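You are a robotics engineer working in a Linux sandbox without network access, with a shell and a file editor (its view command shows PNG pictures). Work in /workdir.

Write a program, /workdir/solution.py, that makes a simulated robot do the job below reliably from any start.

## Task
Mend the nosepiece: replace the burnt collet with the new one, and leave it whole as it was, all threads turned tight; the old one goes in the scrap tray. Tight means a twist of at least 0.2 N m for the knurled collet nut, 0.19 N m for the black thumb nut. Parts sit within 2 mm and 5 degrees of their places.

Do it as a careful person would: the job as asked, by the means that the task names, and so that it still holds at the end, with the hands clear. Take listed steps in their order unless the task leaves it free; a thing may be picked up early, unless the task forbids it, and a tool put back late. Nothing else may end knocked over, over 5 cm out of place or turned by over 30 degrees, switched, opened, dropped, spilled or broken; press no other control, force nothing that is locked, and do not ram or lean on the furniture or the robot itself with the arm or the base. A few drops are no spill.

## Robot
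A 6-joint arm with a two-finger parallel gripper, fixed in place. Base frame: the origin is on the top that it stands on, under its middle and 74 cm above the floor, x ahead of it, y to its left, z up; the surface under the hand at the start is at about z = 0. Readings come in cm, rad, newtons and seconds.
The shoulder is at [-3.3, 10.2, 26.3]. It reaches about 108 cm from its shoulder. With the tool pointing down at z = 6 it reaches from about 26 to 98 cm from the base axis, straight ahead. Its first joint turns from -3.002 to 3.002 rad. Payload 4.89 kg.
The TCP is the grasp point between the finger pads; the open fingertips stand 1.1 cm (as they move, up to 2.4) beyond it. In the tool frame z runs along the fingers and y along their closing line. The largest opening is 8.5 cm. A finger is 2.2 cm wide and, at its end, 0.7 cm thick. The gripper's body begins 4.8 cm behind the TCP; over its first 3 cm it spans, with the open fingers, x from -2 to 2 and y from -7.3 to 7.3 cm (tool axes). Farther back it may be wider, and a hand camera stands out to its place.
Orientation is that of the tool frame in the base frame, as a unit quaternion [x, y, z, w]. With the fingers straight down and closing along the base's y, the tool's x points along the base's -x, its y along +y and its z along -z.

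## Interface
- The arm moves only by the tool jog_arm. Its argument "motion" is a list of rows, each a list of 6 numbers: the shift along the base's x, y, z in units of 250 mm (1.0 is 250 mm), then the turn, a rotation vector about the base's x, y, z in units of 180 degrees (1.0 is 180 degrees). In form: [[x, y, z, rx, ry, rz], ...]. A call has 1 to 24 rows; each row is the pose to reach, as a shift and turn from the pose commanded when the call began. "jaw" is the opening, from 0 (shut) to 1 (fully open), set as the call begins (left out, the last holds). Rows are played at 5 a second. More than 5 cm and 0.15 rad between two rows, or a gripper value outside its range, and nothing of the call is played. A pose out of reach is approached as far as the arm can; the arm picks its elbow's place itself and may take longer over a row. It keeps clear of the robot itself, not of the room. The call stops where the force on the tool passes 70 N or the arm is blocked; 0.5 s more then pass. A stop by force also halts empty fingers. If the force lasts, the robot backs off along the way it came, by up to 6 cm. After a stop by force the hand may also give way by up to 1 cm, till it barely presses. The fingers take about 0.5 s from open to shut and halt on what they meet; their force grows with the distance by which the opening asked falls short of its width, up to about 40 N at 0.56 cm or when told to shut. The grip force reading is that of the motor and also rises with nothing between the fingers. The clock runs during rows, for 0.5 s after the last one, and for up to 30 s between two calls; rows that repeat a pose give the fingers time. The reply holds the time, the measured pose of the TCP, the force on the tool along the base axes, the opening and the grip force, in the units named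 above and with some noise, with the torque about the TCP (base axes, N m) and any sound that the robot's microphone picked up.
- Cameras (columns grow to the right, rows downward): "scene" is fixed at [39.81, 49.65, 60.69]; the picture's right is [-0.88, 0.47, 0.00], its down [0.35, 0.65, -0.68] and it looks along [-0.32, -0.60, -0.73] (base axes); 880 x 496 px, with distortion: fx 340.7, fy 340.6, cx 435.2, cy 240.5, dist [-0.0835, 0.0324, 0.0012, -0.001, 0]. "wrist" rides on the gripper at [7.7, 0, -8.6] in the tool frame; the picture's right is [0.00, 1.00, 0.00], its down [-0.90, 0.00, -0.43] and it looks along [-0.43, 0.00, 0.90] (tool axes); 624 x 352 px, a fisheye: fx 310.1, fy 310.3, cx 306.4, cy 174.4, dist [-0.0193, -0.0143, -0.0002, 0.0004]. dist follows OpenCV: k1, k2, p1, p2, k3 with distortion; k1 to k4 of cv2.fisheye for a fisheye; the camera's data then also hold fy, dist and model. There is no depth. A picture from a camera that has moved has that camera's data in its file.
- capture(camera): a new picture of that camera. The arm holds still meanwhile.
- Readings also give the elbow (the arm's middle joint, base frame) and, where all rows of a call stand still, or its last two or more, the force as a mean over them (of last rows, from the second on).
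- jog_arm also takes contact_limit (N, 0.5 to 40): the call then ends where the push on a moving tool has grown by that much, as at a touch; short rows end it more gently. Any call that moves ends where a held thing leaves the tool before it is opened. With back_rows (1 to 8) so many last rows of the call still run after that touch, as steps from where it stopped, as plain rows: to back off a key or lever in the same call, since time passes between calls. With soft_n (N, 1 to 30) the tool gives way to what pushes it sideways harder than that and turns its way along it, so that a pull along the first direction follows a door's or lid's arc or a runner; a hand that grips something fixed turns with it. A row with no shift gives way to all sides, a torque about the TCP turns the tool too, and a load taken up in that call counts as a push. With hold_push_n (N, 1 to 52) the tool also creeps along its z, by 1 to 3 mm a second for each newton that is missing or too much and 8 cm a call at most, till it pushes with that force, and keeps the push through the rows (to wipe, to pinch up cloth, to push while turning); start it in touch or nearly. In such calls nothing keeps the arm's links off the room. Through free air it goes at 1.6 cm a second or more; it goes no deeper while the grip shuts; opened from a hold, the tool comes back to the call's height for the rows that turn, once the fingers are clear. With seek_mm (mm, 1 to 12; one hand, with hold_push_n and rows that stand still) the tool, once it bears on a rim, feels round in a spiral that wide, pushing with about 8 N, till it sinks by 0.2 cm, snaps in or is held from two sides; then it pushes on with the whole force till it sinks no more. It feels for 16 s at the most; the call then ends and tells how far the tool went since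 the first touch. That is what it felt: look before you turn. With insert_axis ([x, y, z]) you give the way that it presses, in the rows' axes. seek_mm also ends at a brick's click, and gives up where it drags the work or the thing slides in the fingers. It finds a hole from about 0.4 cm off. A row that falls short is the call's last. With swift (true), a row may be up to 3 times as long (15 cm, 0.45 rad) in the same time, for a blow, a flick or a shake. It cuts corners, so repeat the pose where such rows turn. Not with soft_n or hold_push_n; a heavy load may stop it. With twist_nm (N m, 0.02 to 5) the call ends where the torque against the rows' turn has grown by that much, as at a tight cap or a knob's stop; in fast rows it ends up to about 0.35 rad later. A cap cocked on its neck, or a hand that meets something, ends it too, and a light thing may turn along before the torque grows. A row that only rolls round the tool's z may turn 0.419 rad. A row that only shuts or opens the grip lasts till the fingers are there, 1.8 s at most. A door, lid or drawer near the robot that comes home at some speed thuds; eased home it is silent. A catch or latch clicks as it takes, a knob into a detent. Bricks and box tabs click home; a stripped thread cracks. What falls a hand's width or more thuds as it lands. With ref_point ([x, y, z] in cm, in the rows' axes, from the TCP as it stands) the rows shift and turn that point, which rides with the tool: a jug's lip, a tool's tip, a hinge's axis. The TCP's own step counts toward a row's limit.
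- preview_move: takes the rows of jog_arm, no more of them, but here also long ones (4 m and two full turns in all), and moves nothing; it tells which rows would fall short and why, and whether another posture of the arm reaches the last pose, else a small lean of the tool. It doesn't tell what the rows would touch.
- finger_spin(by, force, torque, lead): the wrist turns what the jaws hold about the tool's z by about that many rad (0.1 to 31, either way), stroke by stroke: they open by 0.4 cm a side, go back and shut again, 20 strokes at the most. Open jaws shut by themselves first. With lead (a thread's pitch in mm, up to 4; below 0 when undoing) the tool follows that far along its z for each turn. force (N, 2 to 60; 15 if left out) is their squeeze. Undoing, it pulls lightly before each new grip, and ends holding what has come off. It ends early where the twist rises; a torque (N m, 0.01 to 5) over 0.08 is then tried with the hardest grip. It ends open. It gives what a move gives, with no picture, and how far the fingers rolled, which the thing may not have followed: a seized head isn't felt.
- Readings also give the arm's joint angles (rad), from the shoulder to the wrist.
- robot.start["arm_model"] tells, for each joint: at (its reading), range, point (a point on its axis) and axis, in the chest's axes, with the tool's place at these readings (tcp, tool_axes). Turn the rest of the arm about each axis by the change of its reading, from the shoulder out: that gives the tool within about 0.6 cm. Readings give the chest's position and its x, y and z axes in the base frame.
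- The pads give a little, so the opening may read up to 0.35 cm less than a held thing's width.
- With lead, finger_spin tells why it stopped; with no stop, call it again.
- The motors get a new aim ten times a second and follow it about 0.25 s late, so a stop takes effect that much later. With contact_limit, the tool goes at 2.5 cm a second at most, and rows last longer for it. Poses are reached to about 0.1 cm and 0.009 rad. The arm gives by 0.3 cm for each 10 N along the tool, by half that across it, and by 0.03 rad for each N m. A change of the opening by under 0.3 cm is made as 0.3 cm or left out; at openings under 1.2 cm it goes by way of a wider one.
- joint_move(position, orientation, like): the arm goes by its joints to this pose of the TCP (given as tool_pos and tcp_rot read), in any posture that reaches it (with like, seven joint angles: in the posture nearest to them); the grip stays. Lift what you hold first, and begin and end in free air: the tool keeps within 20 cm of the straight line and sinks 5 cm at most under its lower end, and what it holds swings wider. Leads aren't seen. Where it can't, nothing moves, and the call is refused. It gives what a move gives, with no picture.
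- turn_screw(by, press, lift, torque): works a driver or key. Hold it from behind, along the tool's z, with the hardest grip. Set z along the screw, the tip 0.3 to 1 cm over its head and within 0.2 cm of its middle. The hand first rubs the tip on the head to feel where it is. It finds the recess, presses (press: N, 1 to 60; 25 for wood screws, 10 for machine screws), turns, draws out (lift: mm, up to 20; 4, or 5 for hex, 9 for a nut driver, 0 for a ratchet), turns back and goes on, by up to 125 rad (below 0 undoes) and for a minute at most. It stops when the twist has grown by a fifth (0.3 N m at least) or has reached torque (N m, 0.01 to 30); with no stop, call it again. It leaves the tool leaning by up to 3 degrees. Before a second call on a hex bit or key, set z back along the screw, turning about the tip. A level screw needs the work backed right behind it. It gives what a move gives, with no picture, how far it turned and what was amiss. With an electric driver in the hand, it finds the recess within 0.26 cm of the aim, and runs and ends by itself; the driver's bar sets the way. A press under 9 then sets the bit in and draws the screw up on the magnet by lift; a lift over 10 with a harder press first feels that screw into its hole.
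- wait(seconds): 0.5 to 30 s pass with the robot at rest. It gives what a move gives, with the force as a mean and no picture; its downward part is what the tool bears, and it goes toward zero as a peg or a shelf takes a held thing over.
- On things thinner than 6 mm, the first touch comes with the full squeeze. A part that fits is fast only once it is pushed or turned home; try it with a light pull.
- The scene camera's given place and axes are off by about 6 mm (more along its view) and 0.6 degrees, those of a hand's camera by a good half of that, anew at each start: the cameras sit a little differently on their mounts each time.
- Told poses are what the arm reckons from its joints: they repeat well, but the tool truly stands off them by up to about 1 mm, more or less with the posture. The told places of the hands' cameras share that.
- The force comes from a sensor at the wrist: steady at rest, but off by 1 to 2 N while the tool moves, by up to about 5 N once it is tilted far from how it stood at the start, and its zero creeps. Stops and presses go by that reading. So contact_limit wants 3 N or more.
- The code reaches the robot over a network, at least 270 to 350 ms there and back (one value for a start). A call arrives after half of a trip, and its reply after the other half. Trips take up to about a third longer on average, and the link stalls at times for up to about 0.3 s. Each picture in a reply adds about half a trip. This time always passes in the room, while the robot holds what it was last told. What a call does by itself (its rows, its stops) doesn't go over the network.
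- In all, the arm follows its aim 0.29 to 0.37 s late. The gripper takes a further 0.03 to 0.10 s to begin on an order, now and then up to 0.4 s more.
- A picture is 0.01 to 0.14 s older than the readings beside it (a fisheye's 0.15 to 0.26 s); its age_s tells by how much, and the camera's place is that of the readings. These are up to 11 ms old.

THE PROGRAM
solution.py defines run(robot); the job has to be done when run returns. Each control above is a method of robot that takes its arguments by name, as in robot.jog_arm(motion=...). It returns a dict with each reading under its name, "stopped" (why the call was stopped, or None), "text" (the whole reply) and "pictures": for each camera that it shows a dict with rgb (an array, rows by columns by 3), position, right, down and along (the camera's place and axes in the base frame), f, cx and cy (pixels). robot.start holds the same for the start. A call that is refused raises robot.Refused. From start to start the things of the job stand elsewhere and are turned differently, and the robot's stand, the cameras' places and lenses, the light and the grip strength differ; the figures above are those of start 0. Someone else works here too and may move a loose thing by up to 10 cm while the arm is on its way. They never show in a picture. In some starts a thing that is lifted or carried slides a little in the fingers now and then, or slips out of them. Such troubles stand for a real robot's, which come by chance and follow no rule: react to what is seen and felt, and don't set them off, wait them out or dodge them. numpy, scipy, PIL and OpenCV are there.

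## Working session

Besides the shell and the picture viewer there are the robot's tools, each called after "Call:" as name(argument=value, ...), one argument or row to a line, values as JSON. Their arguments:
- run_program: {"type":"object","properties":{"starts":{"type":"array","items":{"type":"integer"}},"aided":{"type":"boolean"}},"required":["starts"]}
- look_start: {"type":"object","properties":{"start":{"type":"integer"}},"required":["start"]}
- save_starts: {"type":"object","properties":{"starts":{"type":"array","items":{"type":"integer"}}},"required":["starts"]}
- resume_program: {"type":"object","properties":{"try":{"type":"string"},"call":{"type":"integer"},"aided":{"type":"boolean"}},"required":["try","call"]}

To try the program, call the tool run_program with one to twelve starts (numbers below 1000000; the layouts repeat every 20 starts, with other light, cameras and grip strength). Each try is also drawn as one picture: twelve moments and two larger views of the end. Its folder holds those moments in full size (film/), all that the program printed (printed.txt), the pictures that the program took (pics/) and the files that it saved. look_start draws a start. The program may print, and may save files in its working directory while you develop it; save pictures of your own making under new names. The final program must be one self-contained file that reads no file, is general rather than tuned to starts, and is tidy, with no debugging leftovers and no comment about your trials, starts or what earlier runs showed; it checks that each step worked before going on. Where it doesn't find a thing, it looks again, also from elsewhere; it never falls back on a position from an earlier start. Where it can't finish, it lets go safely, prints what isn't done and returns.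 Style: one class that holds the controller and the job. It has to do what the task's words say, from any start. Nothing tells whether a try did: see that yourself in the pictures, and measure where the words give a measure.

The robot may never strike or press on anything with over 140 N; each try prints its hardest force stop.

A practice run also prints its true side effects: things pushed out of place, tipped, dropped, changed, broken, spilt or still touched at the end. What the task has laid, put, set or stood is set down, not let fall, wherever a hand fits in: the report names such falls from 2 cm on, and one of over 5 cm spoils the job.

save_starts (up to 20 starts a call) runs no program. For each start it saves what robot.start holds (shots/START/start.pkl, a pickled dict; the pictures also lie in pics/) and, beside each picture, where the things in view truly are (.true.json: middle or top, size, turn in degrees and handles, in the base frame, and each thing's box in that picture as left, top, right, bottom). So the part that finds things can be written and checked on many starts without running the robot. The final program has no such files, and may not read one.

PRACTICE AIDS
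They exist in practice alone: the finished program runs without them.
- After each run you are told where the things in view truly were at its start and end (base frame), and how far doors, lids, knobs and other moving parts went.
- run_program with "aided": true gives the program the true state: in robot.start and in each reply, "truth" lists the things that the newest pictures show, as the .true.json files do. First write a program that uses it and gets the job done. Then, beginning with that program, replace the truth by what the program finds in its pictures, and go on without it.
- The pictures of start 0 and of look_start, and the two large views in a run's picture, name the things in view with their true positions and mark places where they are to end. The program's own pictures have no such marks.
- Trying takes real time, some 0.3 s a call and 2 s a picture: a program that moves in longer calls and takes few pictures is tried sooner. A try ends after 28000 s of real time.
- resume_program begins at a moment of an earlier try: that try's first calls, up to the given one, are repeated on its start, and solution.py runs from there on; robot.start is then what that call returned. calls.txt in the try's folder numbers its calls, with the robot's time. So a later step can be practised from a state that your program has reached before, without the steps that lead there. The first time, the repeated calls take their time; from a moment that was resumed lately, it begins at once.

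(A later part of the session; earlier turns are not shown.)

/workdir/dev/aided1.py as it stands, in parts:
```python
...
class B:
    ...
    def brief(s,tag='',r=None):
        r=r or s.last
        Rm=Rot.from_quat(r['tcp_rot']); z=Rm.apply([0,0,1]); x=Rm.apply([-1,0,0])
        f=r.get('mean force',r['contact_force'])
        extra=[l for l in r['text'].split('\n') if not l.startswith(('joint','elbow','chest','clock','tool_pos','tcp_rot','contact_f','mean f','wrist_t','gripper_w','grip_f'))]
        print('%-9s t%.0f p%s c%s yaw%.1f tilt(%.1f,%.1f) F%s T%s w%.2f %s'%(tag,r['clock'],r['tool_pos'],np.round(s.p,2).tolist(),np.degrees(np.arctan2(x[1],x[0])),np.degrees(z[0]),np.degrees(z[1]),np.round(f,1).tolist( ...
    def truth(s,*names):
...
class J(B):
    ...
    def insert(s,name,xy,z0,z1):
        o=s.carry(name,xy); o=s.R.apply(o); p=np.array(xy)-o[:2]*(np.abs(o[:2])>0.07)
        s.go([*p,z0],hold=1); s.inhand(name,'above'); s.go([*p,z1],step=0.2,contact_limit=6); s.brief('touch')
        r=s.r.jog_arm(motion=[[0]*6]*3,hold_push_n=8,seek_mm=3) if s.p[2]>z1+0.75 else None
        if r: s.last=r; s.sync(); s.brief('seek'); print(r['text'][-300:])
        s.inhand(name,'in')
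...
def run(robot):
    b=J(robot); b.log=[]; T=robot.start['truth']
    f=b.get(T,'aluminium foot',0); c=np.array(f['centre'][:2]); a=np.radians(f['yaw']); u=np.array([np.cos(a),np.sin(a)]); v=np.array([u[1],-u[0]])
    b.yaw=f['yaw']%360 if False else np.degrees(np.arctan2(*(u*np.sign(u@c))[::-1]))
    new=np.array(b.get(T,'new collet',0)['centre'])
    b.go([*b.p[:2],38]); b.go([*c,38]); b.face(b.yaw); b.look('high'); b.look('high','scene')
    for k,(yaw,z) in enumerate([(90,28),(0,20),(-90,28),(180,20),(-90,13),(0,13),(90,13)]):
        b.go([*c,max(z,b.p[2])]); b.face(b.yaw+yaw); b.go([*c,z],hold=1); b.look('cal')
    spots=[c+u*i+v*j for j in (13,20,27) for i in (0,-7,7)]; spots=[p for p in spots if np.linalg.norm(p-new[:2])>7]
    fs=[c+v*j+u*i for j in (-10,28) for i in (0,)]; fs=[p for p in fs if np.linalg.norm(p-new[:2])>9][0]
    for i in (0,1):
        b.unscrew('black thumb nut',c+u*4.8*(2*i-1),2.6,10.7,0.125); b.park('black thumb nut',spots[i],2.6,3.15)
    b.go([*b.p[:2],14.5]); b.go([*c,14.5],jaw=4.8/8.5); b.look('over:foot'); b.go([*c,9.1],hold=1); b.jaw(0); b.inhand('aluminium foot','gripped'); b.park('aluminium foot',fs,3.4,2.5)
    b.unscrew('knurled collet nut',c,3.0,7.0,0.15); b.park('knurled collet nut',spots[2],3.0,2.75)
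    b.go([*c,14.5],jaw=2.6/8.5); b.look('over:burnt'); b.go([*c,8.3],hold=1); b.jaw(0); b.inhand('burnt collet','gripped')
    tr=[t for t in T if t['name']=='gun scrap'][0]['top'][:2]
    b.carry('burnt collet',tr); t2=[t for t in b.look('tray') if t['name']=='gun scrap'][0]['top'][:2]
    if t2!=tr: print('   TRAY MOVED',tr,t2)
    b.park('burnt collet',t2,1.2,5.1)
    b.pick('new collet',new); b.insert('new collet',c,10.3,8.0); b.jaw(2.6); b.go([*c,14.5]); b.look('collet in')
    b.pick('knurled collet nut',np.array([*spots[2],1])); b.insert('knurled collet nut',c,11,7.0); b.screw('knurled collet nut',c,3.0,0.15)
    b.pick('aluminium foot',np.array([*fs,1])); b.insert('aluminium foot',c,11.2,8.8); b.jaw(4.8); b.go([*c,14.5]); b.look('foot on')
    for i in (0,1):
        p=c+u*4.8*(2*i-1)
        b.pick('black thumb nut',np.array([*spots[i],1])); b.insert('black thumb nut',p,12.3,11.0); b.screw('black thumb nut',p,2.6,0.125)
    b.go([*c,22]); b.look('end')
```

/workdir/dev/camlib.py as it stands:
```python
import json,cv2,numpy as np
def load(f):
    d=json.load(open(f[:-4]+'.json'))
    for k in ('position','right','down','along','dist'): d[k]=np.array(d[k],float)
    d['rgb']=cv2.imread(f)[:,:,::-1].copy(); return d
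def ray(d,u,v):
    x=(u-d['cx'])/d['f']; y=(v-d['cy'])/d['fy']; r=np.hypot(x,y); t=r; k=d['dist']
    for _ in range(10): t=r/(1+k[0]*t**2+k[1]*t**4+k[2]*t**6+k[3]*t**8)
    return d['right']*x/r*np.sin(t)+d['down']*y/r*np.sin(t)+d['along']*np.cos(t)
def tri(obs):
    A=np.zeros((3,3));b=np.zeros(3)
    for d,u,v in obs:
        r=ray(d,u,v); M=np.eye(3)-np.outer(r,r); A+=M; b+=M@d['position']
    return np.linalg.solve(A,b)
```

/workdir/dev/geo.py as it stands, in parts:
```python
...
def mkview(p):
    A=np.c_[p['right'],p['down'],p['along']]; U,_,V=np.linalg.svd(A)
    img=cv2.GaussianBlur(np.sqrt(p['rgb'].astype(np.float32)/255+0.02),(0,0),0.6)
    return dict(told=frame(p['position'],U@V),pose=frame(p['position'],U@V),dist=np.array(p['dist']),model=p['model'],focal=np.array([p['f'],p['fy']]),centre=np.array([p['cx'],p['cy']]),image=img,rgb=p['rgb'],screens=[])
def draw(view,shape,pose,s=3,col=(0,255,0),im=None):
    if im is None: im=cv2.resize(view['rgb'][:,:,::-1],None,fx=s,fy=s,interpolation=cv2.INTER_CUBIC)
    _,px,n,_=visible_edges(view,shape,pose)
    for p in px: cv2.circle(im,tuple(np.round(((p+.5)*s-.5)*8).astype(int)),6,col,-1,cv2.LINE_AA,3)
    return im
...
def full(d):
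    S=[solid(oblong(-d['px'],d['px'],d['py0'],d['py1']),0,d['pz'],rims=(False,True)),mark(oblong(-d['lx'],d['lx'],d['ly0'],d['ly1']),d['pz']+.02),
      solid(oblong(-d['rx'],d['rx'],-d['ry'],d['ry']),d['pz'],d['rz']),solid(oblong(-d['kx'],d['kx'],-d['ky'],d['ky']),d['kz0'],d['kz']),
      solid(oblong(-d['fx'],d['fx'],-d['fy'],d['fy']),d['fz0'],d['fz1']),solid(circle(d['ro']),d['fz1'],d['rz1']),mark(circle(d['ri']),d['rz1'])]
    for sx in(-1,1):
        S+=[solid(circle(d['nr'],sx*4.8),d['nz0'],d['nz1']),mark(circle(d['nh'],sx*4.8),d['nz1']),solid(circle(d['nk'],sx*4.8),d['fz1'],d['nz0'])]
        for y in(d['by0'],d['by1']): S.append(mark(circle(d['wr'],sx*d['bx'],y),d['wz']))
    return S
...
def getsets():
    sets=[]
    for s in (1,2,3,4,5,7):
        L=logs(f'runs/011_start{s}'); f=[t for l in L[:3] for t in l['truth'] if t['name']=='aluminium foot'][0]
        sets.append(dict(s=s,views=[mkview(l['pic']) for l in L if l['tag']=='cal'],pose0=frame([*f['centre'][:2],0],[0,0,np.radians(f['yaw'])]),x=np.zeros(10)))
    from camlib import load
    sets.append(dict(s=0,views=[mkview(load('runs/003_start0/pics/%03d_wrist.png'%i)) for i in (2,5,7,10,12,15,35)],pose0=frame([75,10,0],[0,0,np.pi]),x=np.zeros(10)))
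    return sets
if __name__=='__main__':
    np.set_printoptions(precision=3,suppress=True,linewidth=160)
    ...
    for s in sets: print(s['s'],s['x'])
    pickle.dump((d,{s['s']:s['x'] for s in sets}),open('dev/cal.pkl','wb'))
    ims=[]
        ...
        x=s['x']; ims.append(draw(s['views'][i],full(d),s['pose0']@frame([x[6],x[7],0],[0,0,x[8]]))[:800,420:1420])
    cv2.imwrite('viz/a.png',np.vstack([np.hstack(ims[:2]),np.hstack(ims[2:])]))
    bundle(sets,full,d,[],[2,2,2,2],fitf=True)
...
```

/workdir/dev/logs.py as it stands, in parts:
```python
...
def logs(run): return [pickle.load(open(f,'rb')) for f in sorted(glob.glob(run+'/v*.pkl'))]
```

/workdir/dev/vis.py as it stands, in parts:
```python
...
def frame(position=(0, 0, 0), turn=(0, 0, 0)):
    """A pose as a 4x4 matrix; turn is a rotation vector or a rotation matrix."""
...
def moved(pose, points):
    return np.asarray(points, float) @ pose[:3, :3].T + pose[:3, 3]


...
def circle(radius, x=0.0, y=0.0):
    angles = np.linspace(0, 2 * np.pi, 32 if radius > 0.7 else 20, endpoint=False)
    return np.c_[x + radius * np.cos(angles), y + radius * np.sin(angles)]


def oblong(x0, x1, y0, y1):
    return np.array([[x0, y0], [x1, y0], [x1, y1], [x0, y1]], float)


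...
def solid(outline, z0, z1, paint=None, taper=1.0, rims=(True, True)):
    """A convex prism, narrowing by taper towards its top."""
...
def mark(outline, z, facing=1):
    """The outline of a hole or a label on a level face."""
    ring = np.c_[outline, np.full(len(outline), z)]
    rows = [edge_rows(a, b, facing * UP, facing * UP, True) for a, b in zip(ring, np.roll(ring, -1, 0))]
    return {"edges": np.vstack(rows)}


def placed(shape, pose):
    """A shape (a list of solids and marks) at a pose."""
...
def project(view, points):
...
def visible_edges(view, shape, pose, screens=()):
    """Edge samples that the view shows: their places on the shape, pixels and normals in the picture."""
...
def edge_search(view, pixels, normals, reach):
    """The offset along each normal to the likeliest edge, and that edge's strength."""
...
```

View /workdir/viz/b.png

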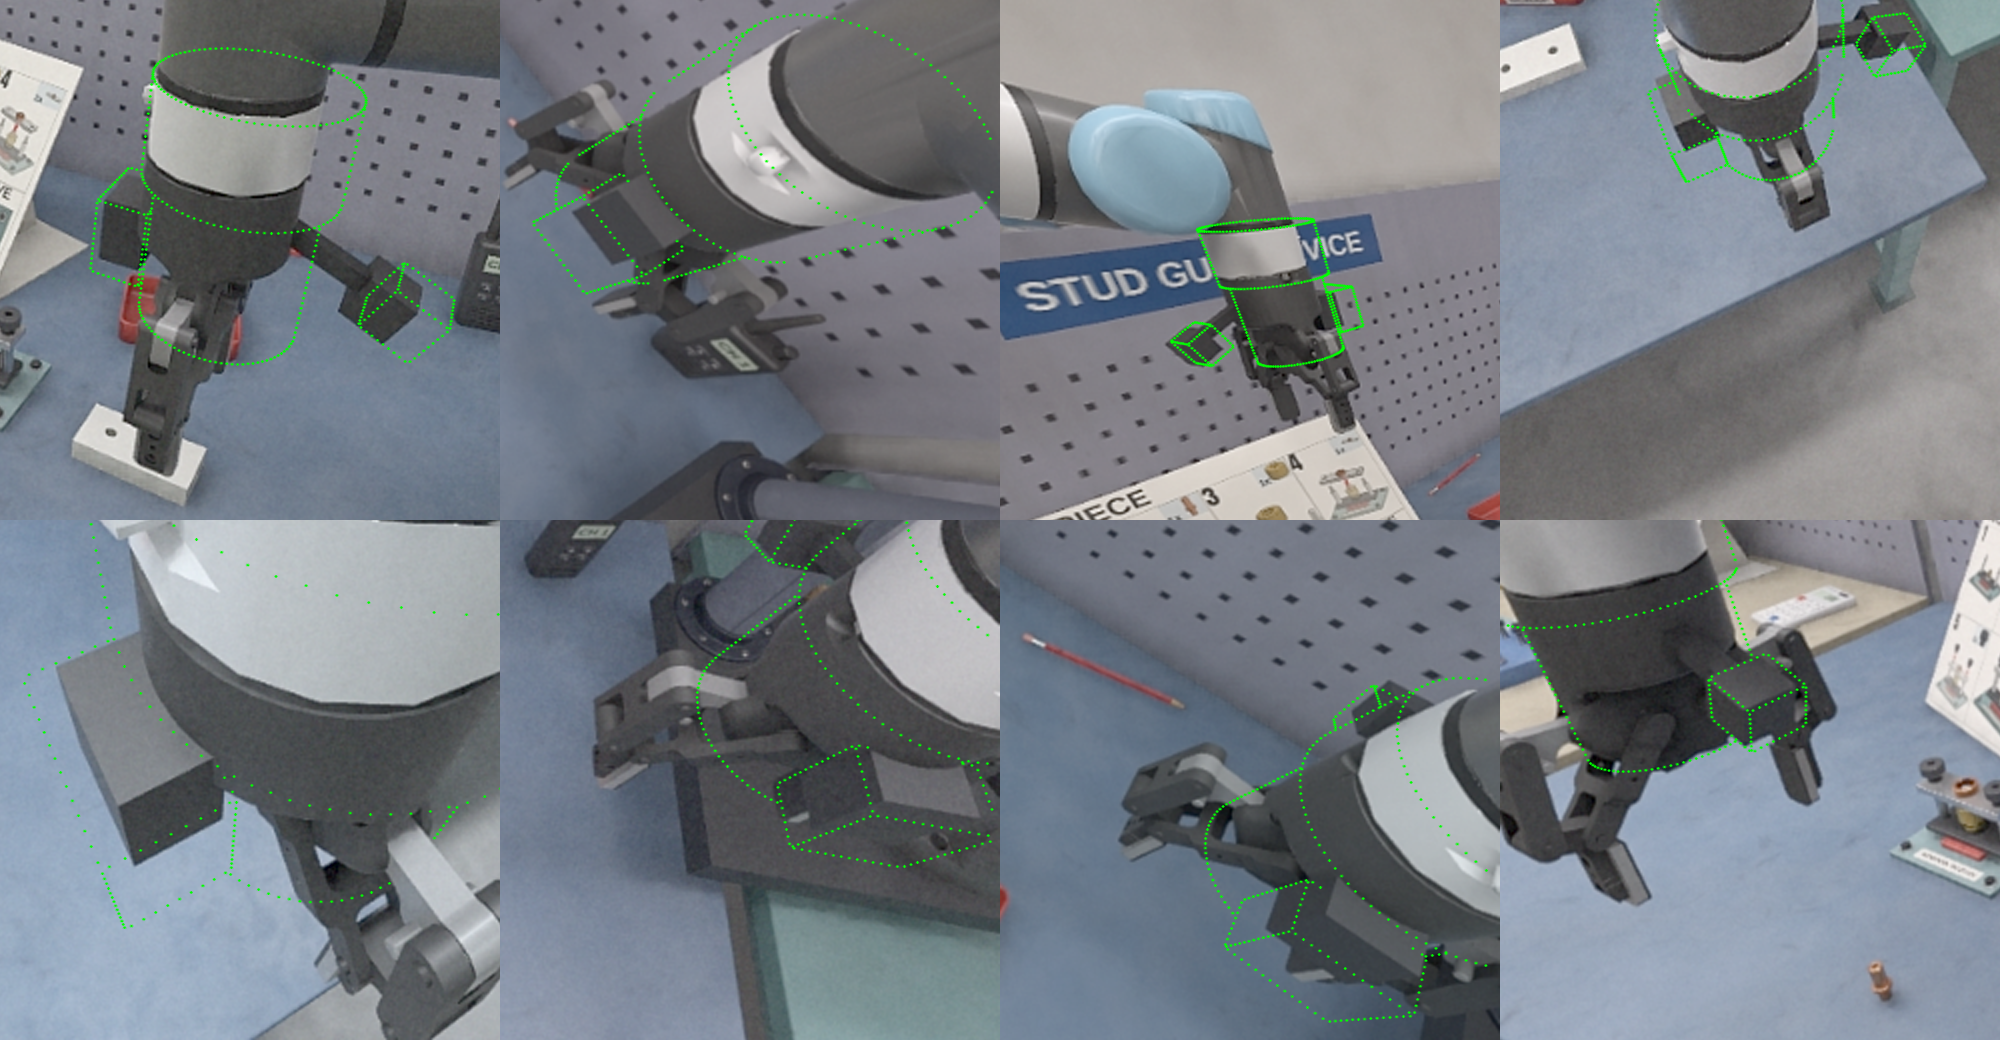

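```bash
cd /workdir; python3 - <<'E'
import sys,pickle; sys.path.insert(0,'dev')
from geo import *
np.set_printoptions(precision=2,suppress=True,linewidth=160)
for s in range(20):
    st=pickle.load(open(f'shots/{s}/start.pkl','rb')); v=mkview(st['pictures']['wrist'])
    T=frame(st['tool_pos'],Rotation.from_quat(st['tcp_rot']).as_matrix()); M=np.linalg.inv(T)@v['pose']
    print(s,M[:3,3],M[:3,2],M[:3,0],v['focal'],v['centre'],v['model'],st['pictures']['scene']['model'],round(st['pictures']['scene']['f']),st['tool_pos'])
E
cat runs/011_start2/printed.txt | cut -c1-170 | grep -E "touch|off |snug|torque|seek|above|in " | head -40
```

```text
0 [ 7.67 -0.04 -8.68] [-0.43 -0.    0.9 ] [-0.  1.  0.] [310.1 310.3] [306.4 174.4] fisheye radial 341 [33.65, 43.7, 36.61]
1 [ 7.71 -0.03 -8.64] [-0.43  0.    0.9 ] [ 0.  1. -0.] [310.1 310.3] [306.4 174.4] fisheye radial 396 [11.53, -46.14, 30.83]
2 [ 7.65  0.   -8.67] [-0.43  0.    0.9 ] [0. 1. 0.] [310.1 310.3] [306.4 174.4] fisheye radial 329 [62.68, 4.35, 34.49]
3 [ 7.7  -0.02 -8.65] [-0.43 -0.    0.9 ] [-0.  1.  0.] [310.1 310.3] [306.4 174.4] fisheye radial 419 [47.4, 27.87, 27.98]
4 [ 7.71  0.06 -8.71] [-0.43 -0.    0.9 ] [-0.  1. -0.] [310.1 310.3] [306.4 174.4] fisheye radial 351 [52.16, 19.13, 29.35]
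5 [ 7.7  -0.06 -8.68] [-0.43 -0.    0.9 ] [-0.  1.  0.] [310.1 310.3] [306.4 174.4] fisheye radial 355 [49.54, 25.86, 37.5]
6 [ 7.66  0.05 -8.63] [-0.43  0.    0.9 ] [ 0.  1. -0.] [310.1 310.3] [306.4 174.4] fisheye radial 366 [48.15, -19.88, 30.75]
7 [ 7.71 -0.04 -8.64] [-0.43  0.    0.9 ] [ 0.  1. -0.] [310.1 310.3] [306.4 174.4] fisheye radial 292 [38.56, 50.51, 27.92]
8 [ 7.72 -0.06 -8.69] [-0.43  0.    0.9 ] [ 0.  1. -0.] [310.1 310.3] [306.4 174.4] fisheye radial 375 [48.05, 6.93, 35.65]
9 [ 7.66 -0.02 -8.69] [-0.43 -0.    0.9 ] [-0.  1.  0.] [310.1 310.3] [306.4 174.4] fisheye radial 435 [51.57, 4.21, 32.99]
10 [ 7.66 -0.05 -8.67] [-0.43 -0.    0.9 ] [-0.  1.  0.] [310.1 310.3] [306.4 174.4] fisheye radial 404 [47.47, 3.75, 31.96]
11 [ 7.67  0.05 -8.67] [-0.43  0.    0.9 ] [ 0.  1. -0.] [310.1 310.3] [306.4 174.4] fisheye radial 411 [31.75, -35.22, 31.2]
12 [ 7.73 -0.06 -8.65] [-0.43  0.    0.9 ] [-0.  1. -0.] [310.1 310.3] [306.4 174.4] fisheye radial 342 [9.5, -46.99, 35.22]
13 [ 7.67 -0.04 -8.64] [-0.43 -0.    0.9 ] [-0.  1.  0.] [310.1 310.3] [306.4 174.4] fisheye radial 351 [59.93, -10.76, 33.43]
14 [ 7.64 -0.02 -8.68] [-0.43 -0.    0.9 ] [-0.  1.  0.] [310.1 310.3] [306.4 174.4] fisheye radial 353 [39.45, -38.72, 28.23]
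15 [ 7.69  0.05 -8.68] [-0.43  0.    0.9 ] [ 0.  1. -0.] [310.1 310.3] [306.4 174.4] fisheye radial 338 [40.94, 18.21, 34.27]
16 [ 7.74 -0.02 -8.64] [-0.43  0.    0.9 ] [ 0.  1. -0.] [310.1 310.3] [306.4 174.4] fisheye radial 328 [43.59, -25.3, 35.18]
17 [ 7.68 -0.04 -8.67] [-0.43 -0.    0.9 ] [-0.  1. -0.] [310.1 310.3] [306.4 174.4] fisheye radial 429 [20.49, -38.76, 36.83]
18 [ 7.7   0.   -8.64] [-0.43 -0.    0.9 ] [-0.  1.  0.] [310.1 310.3] [306.4 174.4] fisheye radial 428 [51.78, 31.66, 32.7]
19 [ 7.65 -0.02 -8.69] [-0.43  0.    0.9 ] [ 0.  1. -0.] [310.1 310.3] [306.4 174.4] fisheye radial 368 [35.87, 44.96, 27.47]
off 5     t118 p[75.19, -4.96, 11.62] c[75.2, -5.0, 11.67] yaw145.0 tilt(0.0,0.1) F[-0.0, 0.5, -0.3] T[-0.04, 0.03, 0.01] w2.56 
   hand off black thumb nut [0.03 0.03 2.12] tilt 0 w 2.56 t 117.5 
   hand down black thumb nut [ 0.01 -0.02  2.09] tilt 0 w 2.52 t 129.5 stopped in row 8: the force on the tool changed by as much as was asked; the commanded pose now lie
off 5     t200 p[84.79, -4.96, 11.64] c[84.8, -5.0, 11.67] yaw146.9 tilt(0.1,-0.0) F[0.3, 0.3, -0.4] T[-0.09, 0.1, 0.02] w2.56 
   hand off black thumb nut [0.03 0.03 2.14] tilt 0 w 2.56 t 200.0 
   hand down black thumb nut [ 0.07 -0.1   2.08] tilt 0 w 2.56 t 212.2 stopped in row 7: the force on the tool changed by as much as was asked; the commanded pose now lie
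   hand down aluminium foot [-0.07 -0.09  1.5 ] tilt 1 w 3.4 t 235.8 stopped in row 8: the force on the tool changed by as much as was asked; the commanded pose now lies 
off 3     t283 p[79.98, -4.94, 7.77] c[80.0, -5.0, 7.83] yaw145.8 tilt(-0.2,0.2) F[-0.2, 0.7, -0.9] T[-0.15, -0.01, 0.01] w3.00 
   hand off knurled collet nut [0.06 0.04 1.87] tilt 0 w 3.0 t 283.1 
   hand down knurled collet nut [ 0.01 -0.09  1.92] tilt 0 w 3.0 t 295.3 stopped in row 8: the force on the tool changed by as much as was asked; the commanded pose now l
   hand down burnt collet [-0.02 -0.1   2.68] tilt 0 w 1.2 t 320.2 stopped in row 7: the force on the tool changed by as much as was asked; the commanded pose now lies on
   hand above new collet [-0.01 -0.02  2.78] tilt 0 w 1.16 t 340.0 
touch     t344 p[80.02, -4.96, 8.36] c[80.0, -5.0, 8.36] yaw-0.1 tilt(0.1,-0.0) F[0.5, 0.2, 0.6] T[-0.08, 0.05, 0.04] w1.16 stopped in row 12: the force on the tool chang
   hand in new collet [ 0.03 -0.04  2.76] tilt 0 w 1.16 t 344.0 stopped in row 12: the force on the tool changed by as much as was asked; the commanded pose now lies on t
   hand above knurled collet nut [ 0.01 -0.03  1.91] tilt 0 w 3.0 t 364.9 
touch     t370 p[80.02, -4.93, 7.46] c[80.0, -4.91, 7.46] yaw-0.1 tilt(0.1,-0.0) F[-0.1, 0.0, -0.1] T[-0.04, 0.01, 0.0] w3.00 stopped in row 20: the force on the tool cha
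   hand in knurled collet nut [ 0.02 -0.07  1.86] tilt 0 w 3.0 t 370.4 stopped in row 20: the force on the tool changed by as much as was asked; the commanded pose now li
snug 3    t413 p[80.01, -4.97, 6.71] c[80.0, -5.0, 6.75] yaw10.3 tilt(-0.0,0.1) F[0.5, 0.3, 0.0] T[-0.11, 0.19, 0.03] w2.88 stopped in row 8: the torque grew by the amoun
   torque [0.11, 0.13, 0.15, 0.3, 0.44, 0.55, 0.6, 0.47, 0.39, 0.31, 0.25, 0.07] grip 36.7
   hand above aluminium foot [-0.07 -0.07  1.51] tilt 0 w 3.4 t 449.9 
touch     t452 p[79.94, -4.96, 10.54] c[79.9, -5.0, 10.54] yaw2.1 tilt(0.0,0.0) F[-0.1, 0.4, -0.1] T[-0.09, 0.0, -0.11] w3.40 stopped in row 6: the force on the tool chan
seek      t460 p[79.91, -4.95, 9.04] c[79.91, -4.95, 9.04] yaw1.0 tilt(0.5,0.0) F[-0.6, 0.6, 5.1] T[0.01, -0.05, 0.03] w3.40 the tool went since the first touch: [-0.04, 
the tool went since the first touch: [-0.04, 0.02, -1.5]
stopped in row 3: it sank and bears again, or is held from two sides; the commanded pose is now the measured one
   hand in aluminium foot [-0.08 -0.05  1.44] tilt 0 w 3.4 t 460.4 stopped in row 3: it sank and bears again, or is held from two sides; the commanded pose is now the mea
   hand above black thumb nut [ 0.04 -0.08  2.  ] tilt 1 w 2.52 t 479.4 
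touch     t482 p[75.25, -4.94, 11.33] c[75.2, -5.0, 11.33] yaw0.0 tilt(0.0,-0.1) F[-0.3, 0.9, 0.4] T[-0.01, -0.03, 0.02] w2.52 stopped in row 7: the force on the tool cha
   hand in black thumb nut [ 0.05 -0.06  2.03] tilt 0 w 2.52 t 482.2 stopped in row 7: the force on the tool changed by as much as was asked; the commanded pose now lies 
snug 5    t549 p[75.17, -4.97, 10.41] c[75.2, -5.0, 10.42] yaw-168.4 tilt(-0.1,0.2) F[-2.3, 1.3, -0.6] T[-0.05, 0.05, -0.08] w2.56 stopped in row 14: the torque grew by t
   torque [0.15, 0.19, 0.25, 0.3, 0.38, 0.44, 0.43, 0.33, 0.31, 0.23, 0.12, 0.25] grip 37.2
   hand above black thumb nut [-0.07 -0.09  2.  ] tilt 0 w 2.56 t 587.1 
touch     t590 p[84.74, -4.95, 11.32] c[84.71, -5.0, 11.32] yaw0.5 tilt(-0.1,-0.0) F[0.1, 0.3, 0.2] T[-0.08, -0.02, 0.02] w2.56 stopped in row 7: the force on the tool ch
   hand in black thumb nut [-0.06 -0.05  2.02] tilt 0 w 2.56 t 590.3 stopped in row 7: the force on the tool changed by as much as was asked; the commanded pose now lies 
snug 5    t660 p[84.83, -4.94, 10.43] c[84.8, -5.0, 10.41] yaw-167.4 tilt(-0.0,0.1) F[1.1, 0.8, 0.4] T[-0.14, 0.08, -0.14] w2.60 stopped in row 14: the torque grew by the
   torque [0.23, 0.26, 0.2, 0.14, 0.27, 0.38, 0.45, 0.4, 0.36, 0.29, 0.22, 0.16] grip 36.3
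```

```bash
cd /workdir; cat > dev/dims.py <<'E'
import sys,pickle; sys.path.insert(0,'dev')
from geo import mkview,draw,logs
from vis import *
from camlib import load
np.set_printoptions(precision=3,suppress=True,linewidth=160)
def hand(width):
    h=width/2; tip=np.interp(width,[0,3,4.5,6.5,8.5],[2.46,2.41,2.24,1.85,1.13]); out=[]
    for s in (-1,1):
        for x,y0,y1,z0,z1 in ((1.1,h,h+.75,tip-3.75,tip),(0.9,h+.7,h+1.5,tip-4.2,tip-.7),(2,h*.6,h+3.1,-9.3,tip-4.2)):
            out.append(solid(oblong(-x,x,*sorted((s*y0,s*y1))),z0,z1))
    return out
def lview(l):
    v=mkview(l['pic']); T=frame(l['last']['tool_pos'],Rotation.from_quat(l['last']['tcp_rot']).as_matrix()); v['tool']=T
    v['screens']=placed(hand(l['last']['gripper_width']),T); v['tag']=l['tag']; v['truth']=l['truth']; return v
def rows(S): return np.vstack([p['edges'] for p in S])[:,:3]
def bundle(items,d,free,reaches,mounts,fitmount=True,poses=None):
    # items: (view,setkey,build,posekey); poses: key->dict(pose0,x,spread)
    for reach in reaches:
        cache={}; mk=list(mounts); pk=list(poses); n=len(free); N=n+6*len(mk)+6*len(pk); H=np.zeros((N,N)); Js=[]
        for v,sk,build,key in items:
            if build not in cache:
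                S=build(d); R0=rows(S); dR=[]
                for k in free:
                    r=rows(build({**d,k:d[k]+1e-5})); dR.append((r-R0)/1e-5 if r.shape==R0.shape else R0*0)
                cache[build]=S,np.array(dR).reshape(n,len(R0),3)
            S,dR=cache[build]; m=mounts[sk]; v['pose']=v['told']@frame(m[:3],m[3:]); q=poses[key]; pose=q['pose0']@frame(q['x'][:3],q['x'][3:]); q['pose']=pose
            P,px,nr,idx=visible_edges(v,S,pose)
            if len(P)<5: continue
            off,st=edge_search(v,px,nr,reach); W=moved(pose,P)
            g=np.stack([((project(v,W+e*1e-3)-px)*nr).sum(1)/1e-3 for e in np.eye(3)],1)
            j=np.zeros((len(P),N)); gl=g@pose[:3,:3]
            for k in range(n): j[:,k]=(gl*dR[k][idx]).sum(1)
            a=n+6*mk.index(sk); Rc=v['pose'][:3,:3]
            if fitmount: j[:,a:a+3]=-g@Rc; j[:,a+3:a+6]=-np.cross(W-v['pose'][:3,3],g)@Rc
            a=n+6*len(mk)+6*pk.index(key); j[:,a:a+3]=gl; j[:,a+3:a+6]=np.cross(P,gl)
            Js.append((j,off,np.clip(st/0.04,0,1)**2))
        J=np.vstack([a for a,_,_ in Js]);E=np.concatenate([a for _,a,_ in Js]);W=np.concatenate([a for _,_,a in Js]); dx=np.zeros(N)
        sp=np.r_[np.full(n,.1),np.tile([.35,.35,.35,.007,.007,.007],len(mk)),np.concatenate([poses[k]['spread'] for k in pk])]; pr=1/(sp+1e-6)**2
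        x0=np.r_[np.zeros(n),np.concatenate([mounts[k]*fitmount for k in mk]),np.concatenate([poses[k]['x'] for k in pk])]
        for _ in range(4):
            w=W/(1+((E-J@dx)/(0.2*reach))**2)
            dx=np.linalg.solve((J.T*w)@J+np.diag(pr),(J.T*w)@E-pr*x0)
        for k in range(n): d[free[k]]+=dx[k]
        for i,k in enumerate(mk): mounts[k]=mounts[k]+dx[n+6*i:n+6*i+6]
        for i,k in enumerate(pk): poses[k]['x']=poses[k]['x']+dx[n+6*len(mk)+6*i:][:6]
    print('median |res| %.3f frac %.2f'%(np.median(np.abs(E[W>.5])),np.mean((np.abs(E)<.7)&(W>.3))))
D=dict(px=7.55,py0=-5.74,py1=5.05,pz=0.8,lx=4.62,ly0=-5.11,ly1=-3.67,bx=6.35,by0=-4.5,by1=3.8,wr=0.7,wz=0.9,rx=2.96,ry=2.79,rz=1.8,kx=5.74,ky=2.02,kz=2.6,kz0=1.8,
  fx=6.0,fy=1.7,fz0=6.6,fz1=7.5,ro=1.28,ri=0.93,rz1=8.5,fh=0.5,nr=1.29,nh=0.41,nz0=1.13,nz1=2.2,nk=0.76,lr=0.6,sr=0.4,sz=8.2,cr=1.4,cz=3.2,pr=1.0,pz1=5.0,ph=0.55,
  mr=1.5,mz=1.6,mt=0.88,mh=0.66,mb=0.95,qs=0.5,qz0=1.4,qz1=1.7,qf=0.85,qn=0.6,qh=0.25,qz=4.0)
def stand(d):
    S=[solid(oblong(-d['px'],d['px'],d['py0'],d['py1']),0,d['pz'],rims=(False,True)),mark(oblong(-d['lx'],d['lx'],d['ly0'],d['ly1']),d['pz']+.02),
      solid(oblong(-d['rx'],d['rx'],-d['ry'],d['ry']),d['pz'],d['rz']),solid(oblong(-d['kx'],d['kx'],-d['ky'],d['ky']),d['kz0'],d['kz']),
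      solid(circle(d['cr']),d['kz'],d['cz']),solid(circle(d['pr']),d['cz'],d['pz1']),mark(circle(d['ph']),d['pz1'])]
    for sx in(-1,1):
        S+=[solid(circle(d['lr'],sx*4.8),d['kz'],6.6),solid(circle(d['sr'],sx*4.8),6.6,d['sz'])]
        for y in(d['by0'],d['by1']): S.append(mark(circle(d['wr'],sx*d['bx'],y),d['wz']))
    return S
def foot(d): return [solid(oblong(-d['fx'],d['fx'],-d['fy'],d['fy']),0,d['fz1']-6.6),solid(circle(d['ro']),d['fz1']-6.6,d['rz1']-6.6),mark(circle(d['ri']),d['rz1']-6.6),mark(circle(d['fh'],4.8),d['fz1']-6.6),mark(circle(d['fh'],-4.8),d['fz1']-6.6)]
def thumb(d): return [solid(circle(d['nr']),d['nz0'],d['nz1']),mark(circle(d['nh']),d['nz1']),solid(circle(d['nk']),0,d['nz0']),mark(circle(d['nh']),0,-1)]
def cnut(d): return [solid(circle(d['mr']),0,d['mz'],rims=(True,None or 0.0 or 'soft')),solid(circle(d['mr']),d['mz'],1.8,taper=d['mt'],rims=('soft',True)),mark(circle(d['mh']),1.8),mark(circle(d['mb']),0,-1)]
def collet(d): return [solid(circle(d['qs']),0,d['qz0']),solid(circle(d['qf']),d['qz0'],d['qz1']),solid(circle(d['qn']),d['qz1'],d['qz']),mark(circle(d['qh']),d['qz'])]
def upto(k):
    def f(d):
        S=stand(d)
        for i,(b,x,z) in enumerate(((collet,0,3.6),(cnut,0,4.2),(foot,0,6.6),(thumb,4.8,7.5),(thumb,-4.8,7.5))):
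            if i<k: S+=placed(b(d),frame([x,0,z]))
        return S
    return f
ST=[upto(k) for k in range(6)]
def data():
    items=[];poses={};mounts={};V={}
    for s in (1,2,3,4,5,7):
        L=logs(f'runs/011_start{s}'); f=[t for l in L[:3] for t in l['truth'] if t['name']=='aluminium foot'][0]
        poses[s]=dict(pose0=frame([*f['centre'][:2],0],[0,0,np.radians(f['yaw'])]),x=np.zeros(6),spread=np.array([.1,.1,.05,.001,.001,.001])); mounts[s]=np.zeros(6)
        V[s]=[lview(l) for l in L if l['pic']['model']=='fisheye']
    return poses,mounts,V
if __name__=='__main__':
    poses,mounts,V=data(); d=dict(D)
    items=[(v,s,ST[5],s) for s in V for v in V[s][:9]]
    bundle(items,d,[],[12,9,9,7,5,4,3],mounts,poses=poses)
    tags={'over:foot':3,'parked:aluminium foot':2,'over:burnt':1,'parked:knurled collet nut':1,'lifted:burnt collet':0,'over:new collet':0,'collet in':1,'foot on':3,'end':5,'carried:aluminium foot':2}
    items+=[(v,s,ST[tags[v['tag']]],s) for s in V for v in V[s] if v['tag'] in tags]
    free=[k for k in d if k not in('fz0','nz1','mb','qs','qz0')]
    bundle(items,d,free,[4,3,3,2,2,2],mounts,poses=poses)
    print({k:round(float(v),2) for k,v in d.items()})
    for s in V: print(s,mounts[s],poses[s]['x'])
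    pickle.dump((d,mounts,poses),open('dev/cal.pkl','wb'))
    ims=[]
    for s,tag in((1,'at:black thumb nut'),(2,'over:foot'),(7,'parked:aluminium foot'),(7,'collet in'),(5,'lifted:burnt collet'),(3,'over:burnt')):
        v,_,b,_=[i for i in items if i[1]==s and i[0]['tag']==tag][0]; im=draw(v,b(d),poses[s]['pose']); c=project(v,moved(poses[s]['pose'],[0,0,3]))*3
        x0=int(np.clip(c[0]-330,0,1872-660)); y0=int(np.clip(c[1]-330,0,1056-660)); ims.append(im[y0:y0+660,x0:x0+660])
    cv2.imwrite('viz/a.png',np.vstack([np.hstack(ims[:3]),np.hstack(ims[3:])]))
E
time python3 dev/dims.py
```

```text
median |res| 0.431 frac 0.68
median |res| 0.347 frac 0.74
{'px': 7.55, 'py0': -5.74, 'py1': 5.14, 'pz': 0.79, 'lx': 4.62, 'ly0': -5.12, 'ly1': -3.67, 'bx': 6.38, 'by0': -4.38, 'by1': 3.79, 'wr': 0.7, 'wz': 1.15, 'rx': 2.85, 'ry': 2.73, 'rz': 1.75, 'kx': 5.77, 'ky': 2.07, 'kz': 2.57, 'kz0': 1.88, 'fx': 6.0, 'fy': 1.68, 'fz0': 6.6, 'fz1': 7.51, 'ro': 1.28, 'ri': 0.94, 'rz1': 8.51, 'fh': 0.52, 'nr': 1.27, 'nh': 0.41, 'nz0': 1.11, 'nz1': 2.2, 'nk': 0.76, 'lr': 0.64, 'sr': 0.31, 'sz': 8.23, 'cr': 1.45, 'cz': 3.41, 'pr': 0.93, 'pz1': 5.04, 'ph': 0.52, 'mr': 1.49, 'mz': 1.66, 'mt': 0.91, 'mh': 0.61, 'mb': 0.95, 'qs': 0.5, 'qz0': 1.4, 'qz1': 1.77, 'qf': 0.85, 'qn': 0.56, 'qh': 0.25, 'qz': 4.0}
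1 [ 0.16   0.19  -0.071 -0.008  0.     0.003] [ 0.131  0.015 -0.007 -0.    -0.003 -0.001]
2 [ 0.032 -0.131  0.542 -0.004  0.003 -0.003] [ 0.02   0.041  0.015 -0.001  0.001 -0.   ]
3 [ 0.302 -0.116 -0.199 -0.003  0.01  -0.   ] [ 0.046  0.039  0.008 -0.    -0.001 -0.001]
4 [ 0.097 -0.061  1.073 -0.003  0.005 -0.   ] [ 0.015 -0.055  0.021 -0.001 -0.002 -0.   ]
5 [-0.211 -0.037  0.344 -0.001 -0.001 -0.003] [ 0.022  0.077  0.003  0.001 -0.002 -0.001]
7 [ 0.253  0.063 -0.058 -0.002  0.005 -0.002] [ 0.053  0.078 -0.007 -0.002 -0.002 -0.001]
real	1m37.952s
user	1m39.071s
sys	0m2.835s
```

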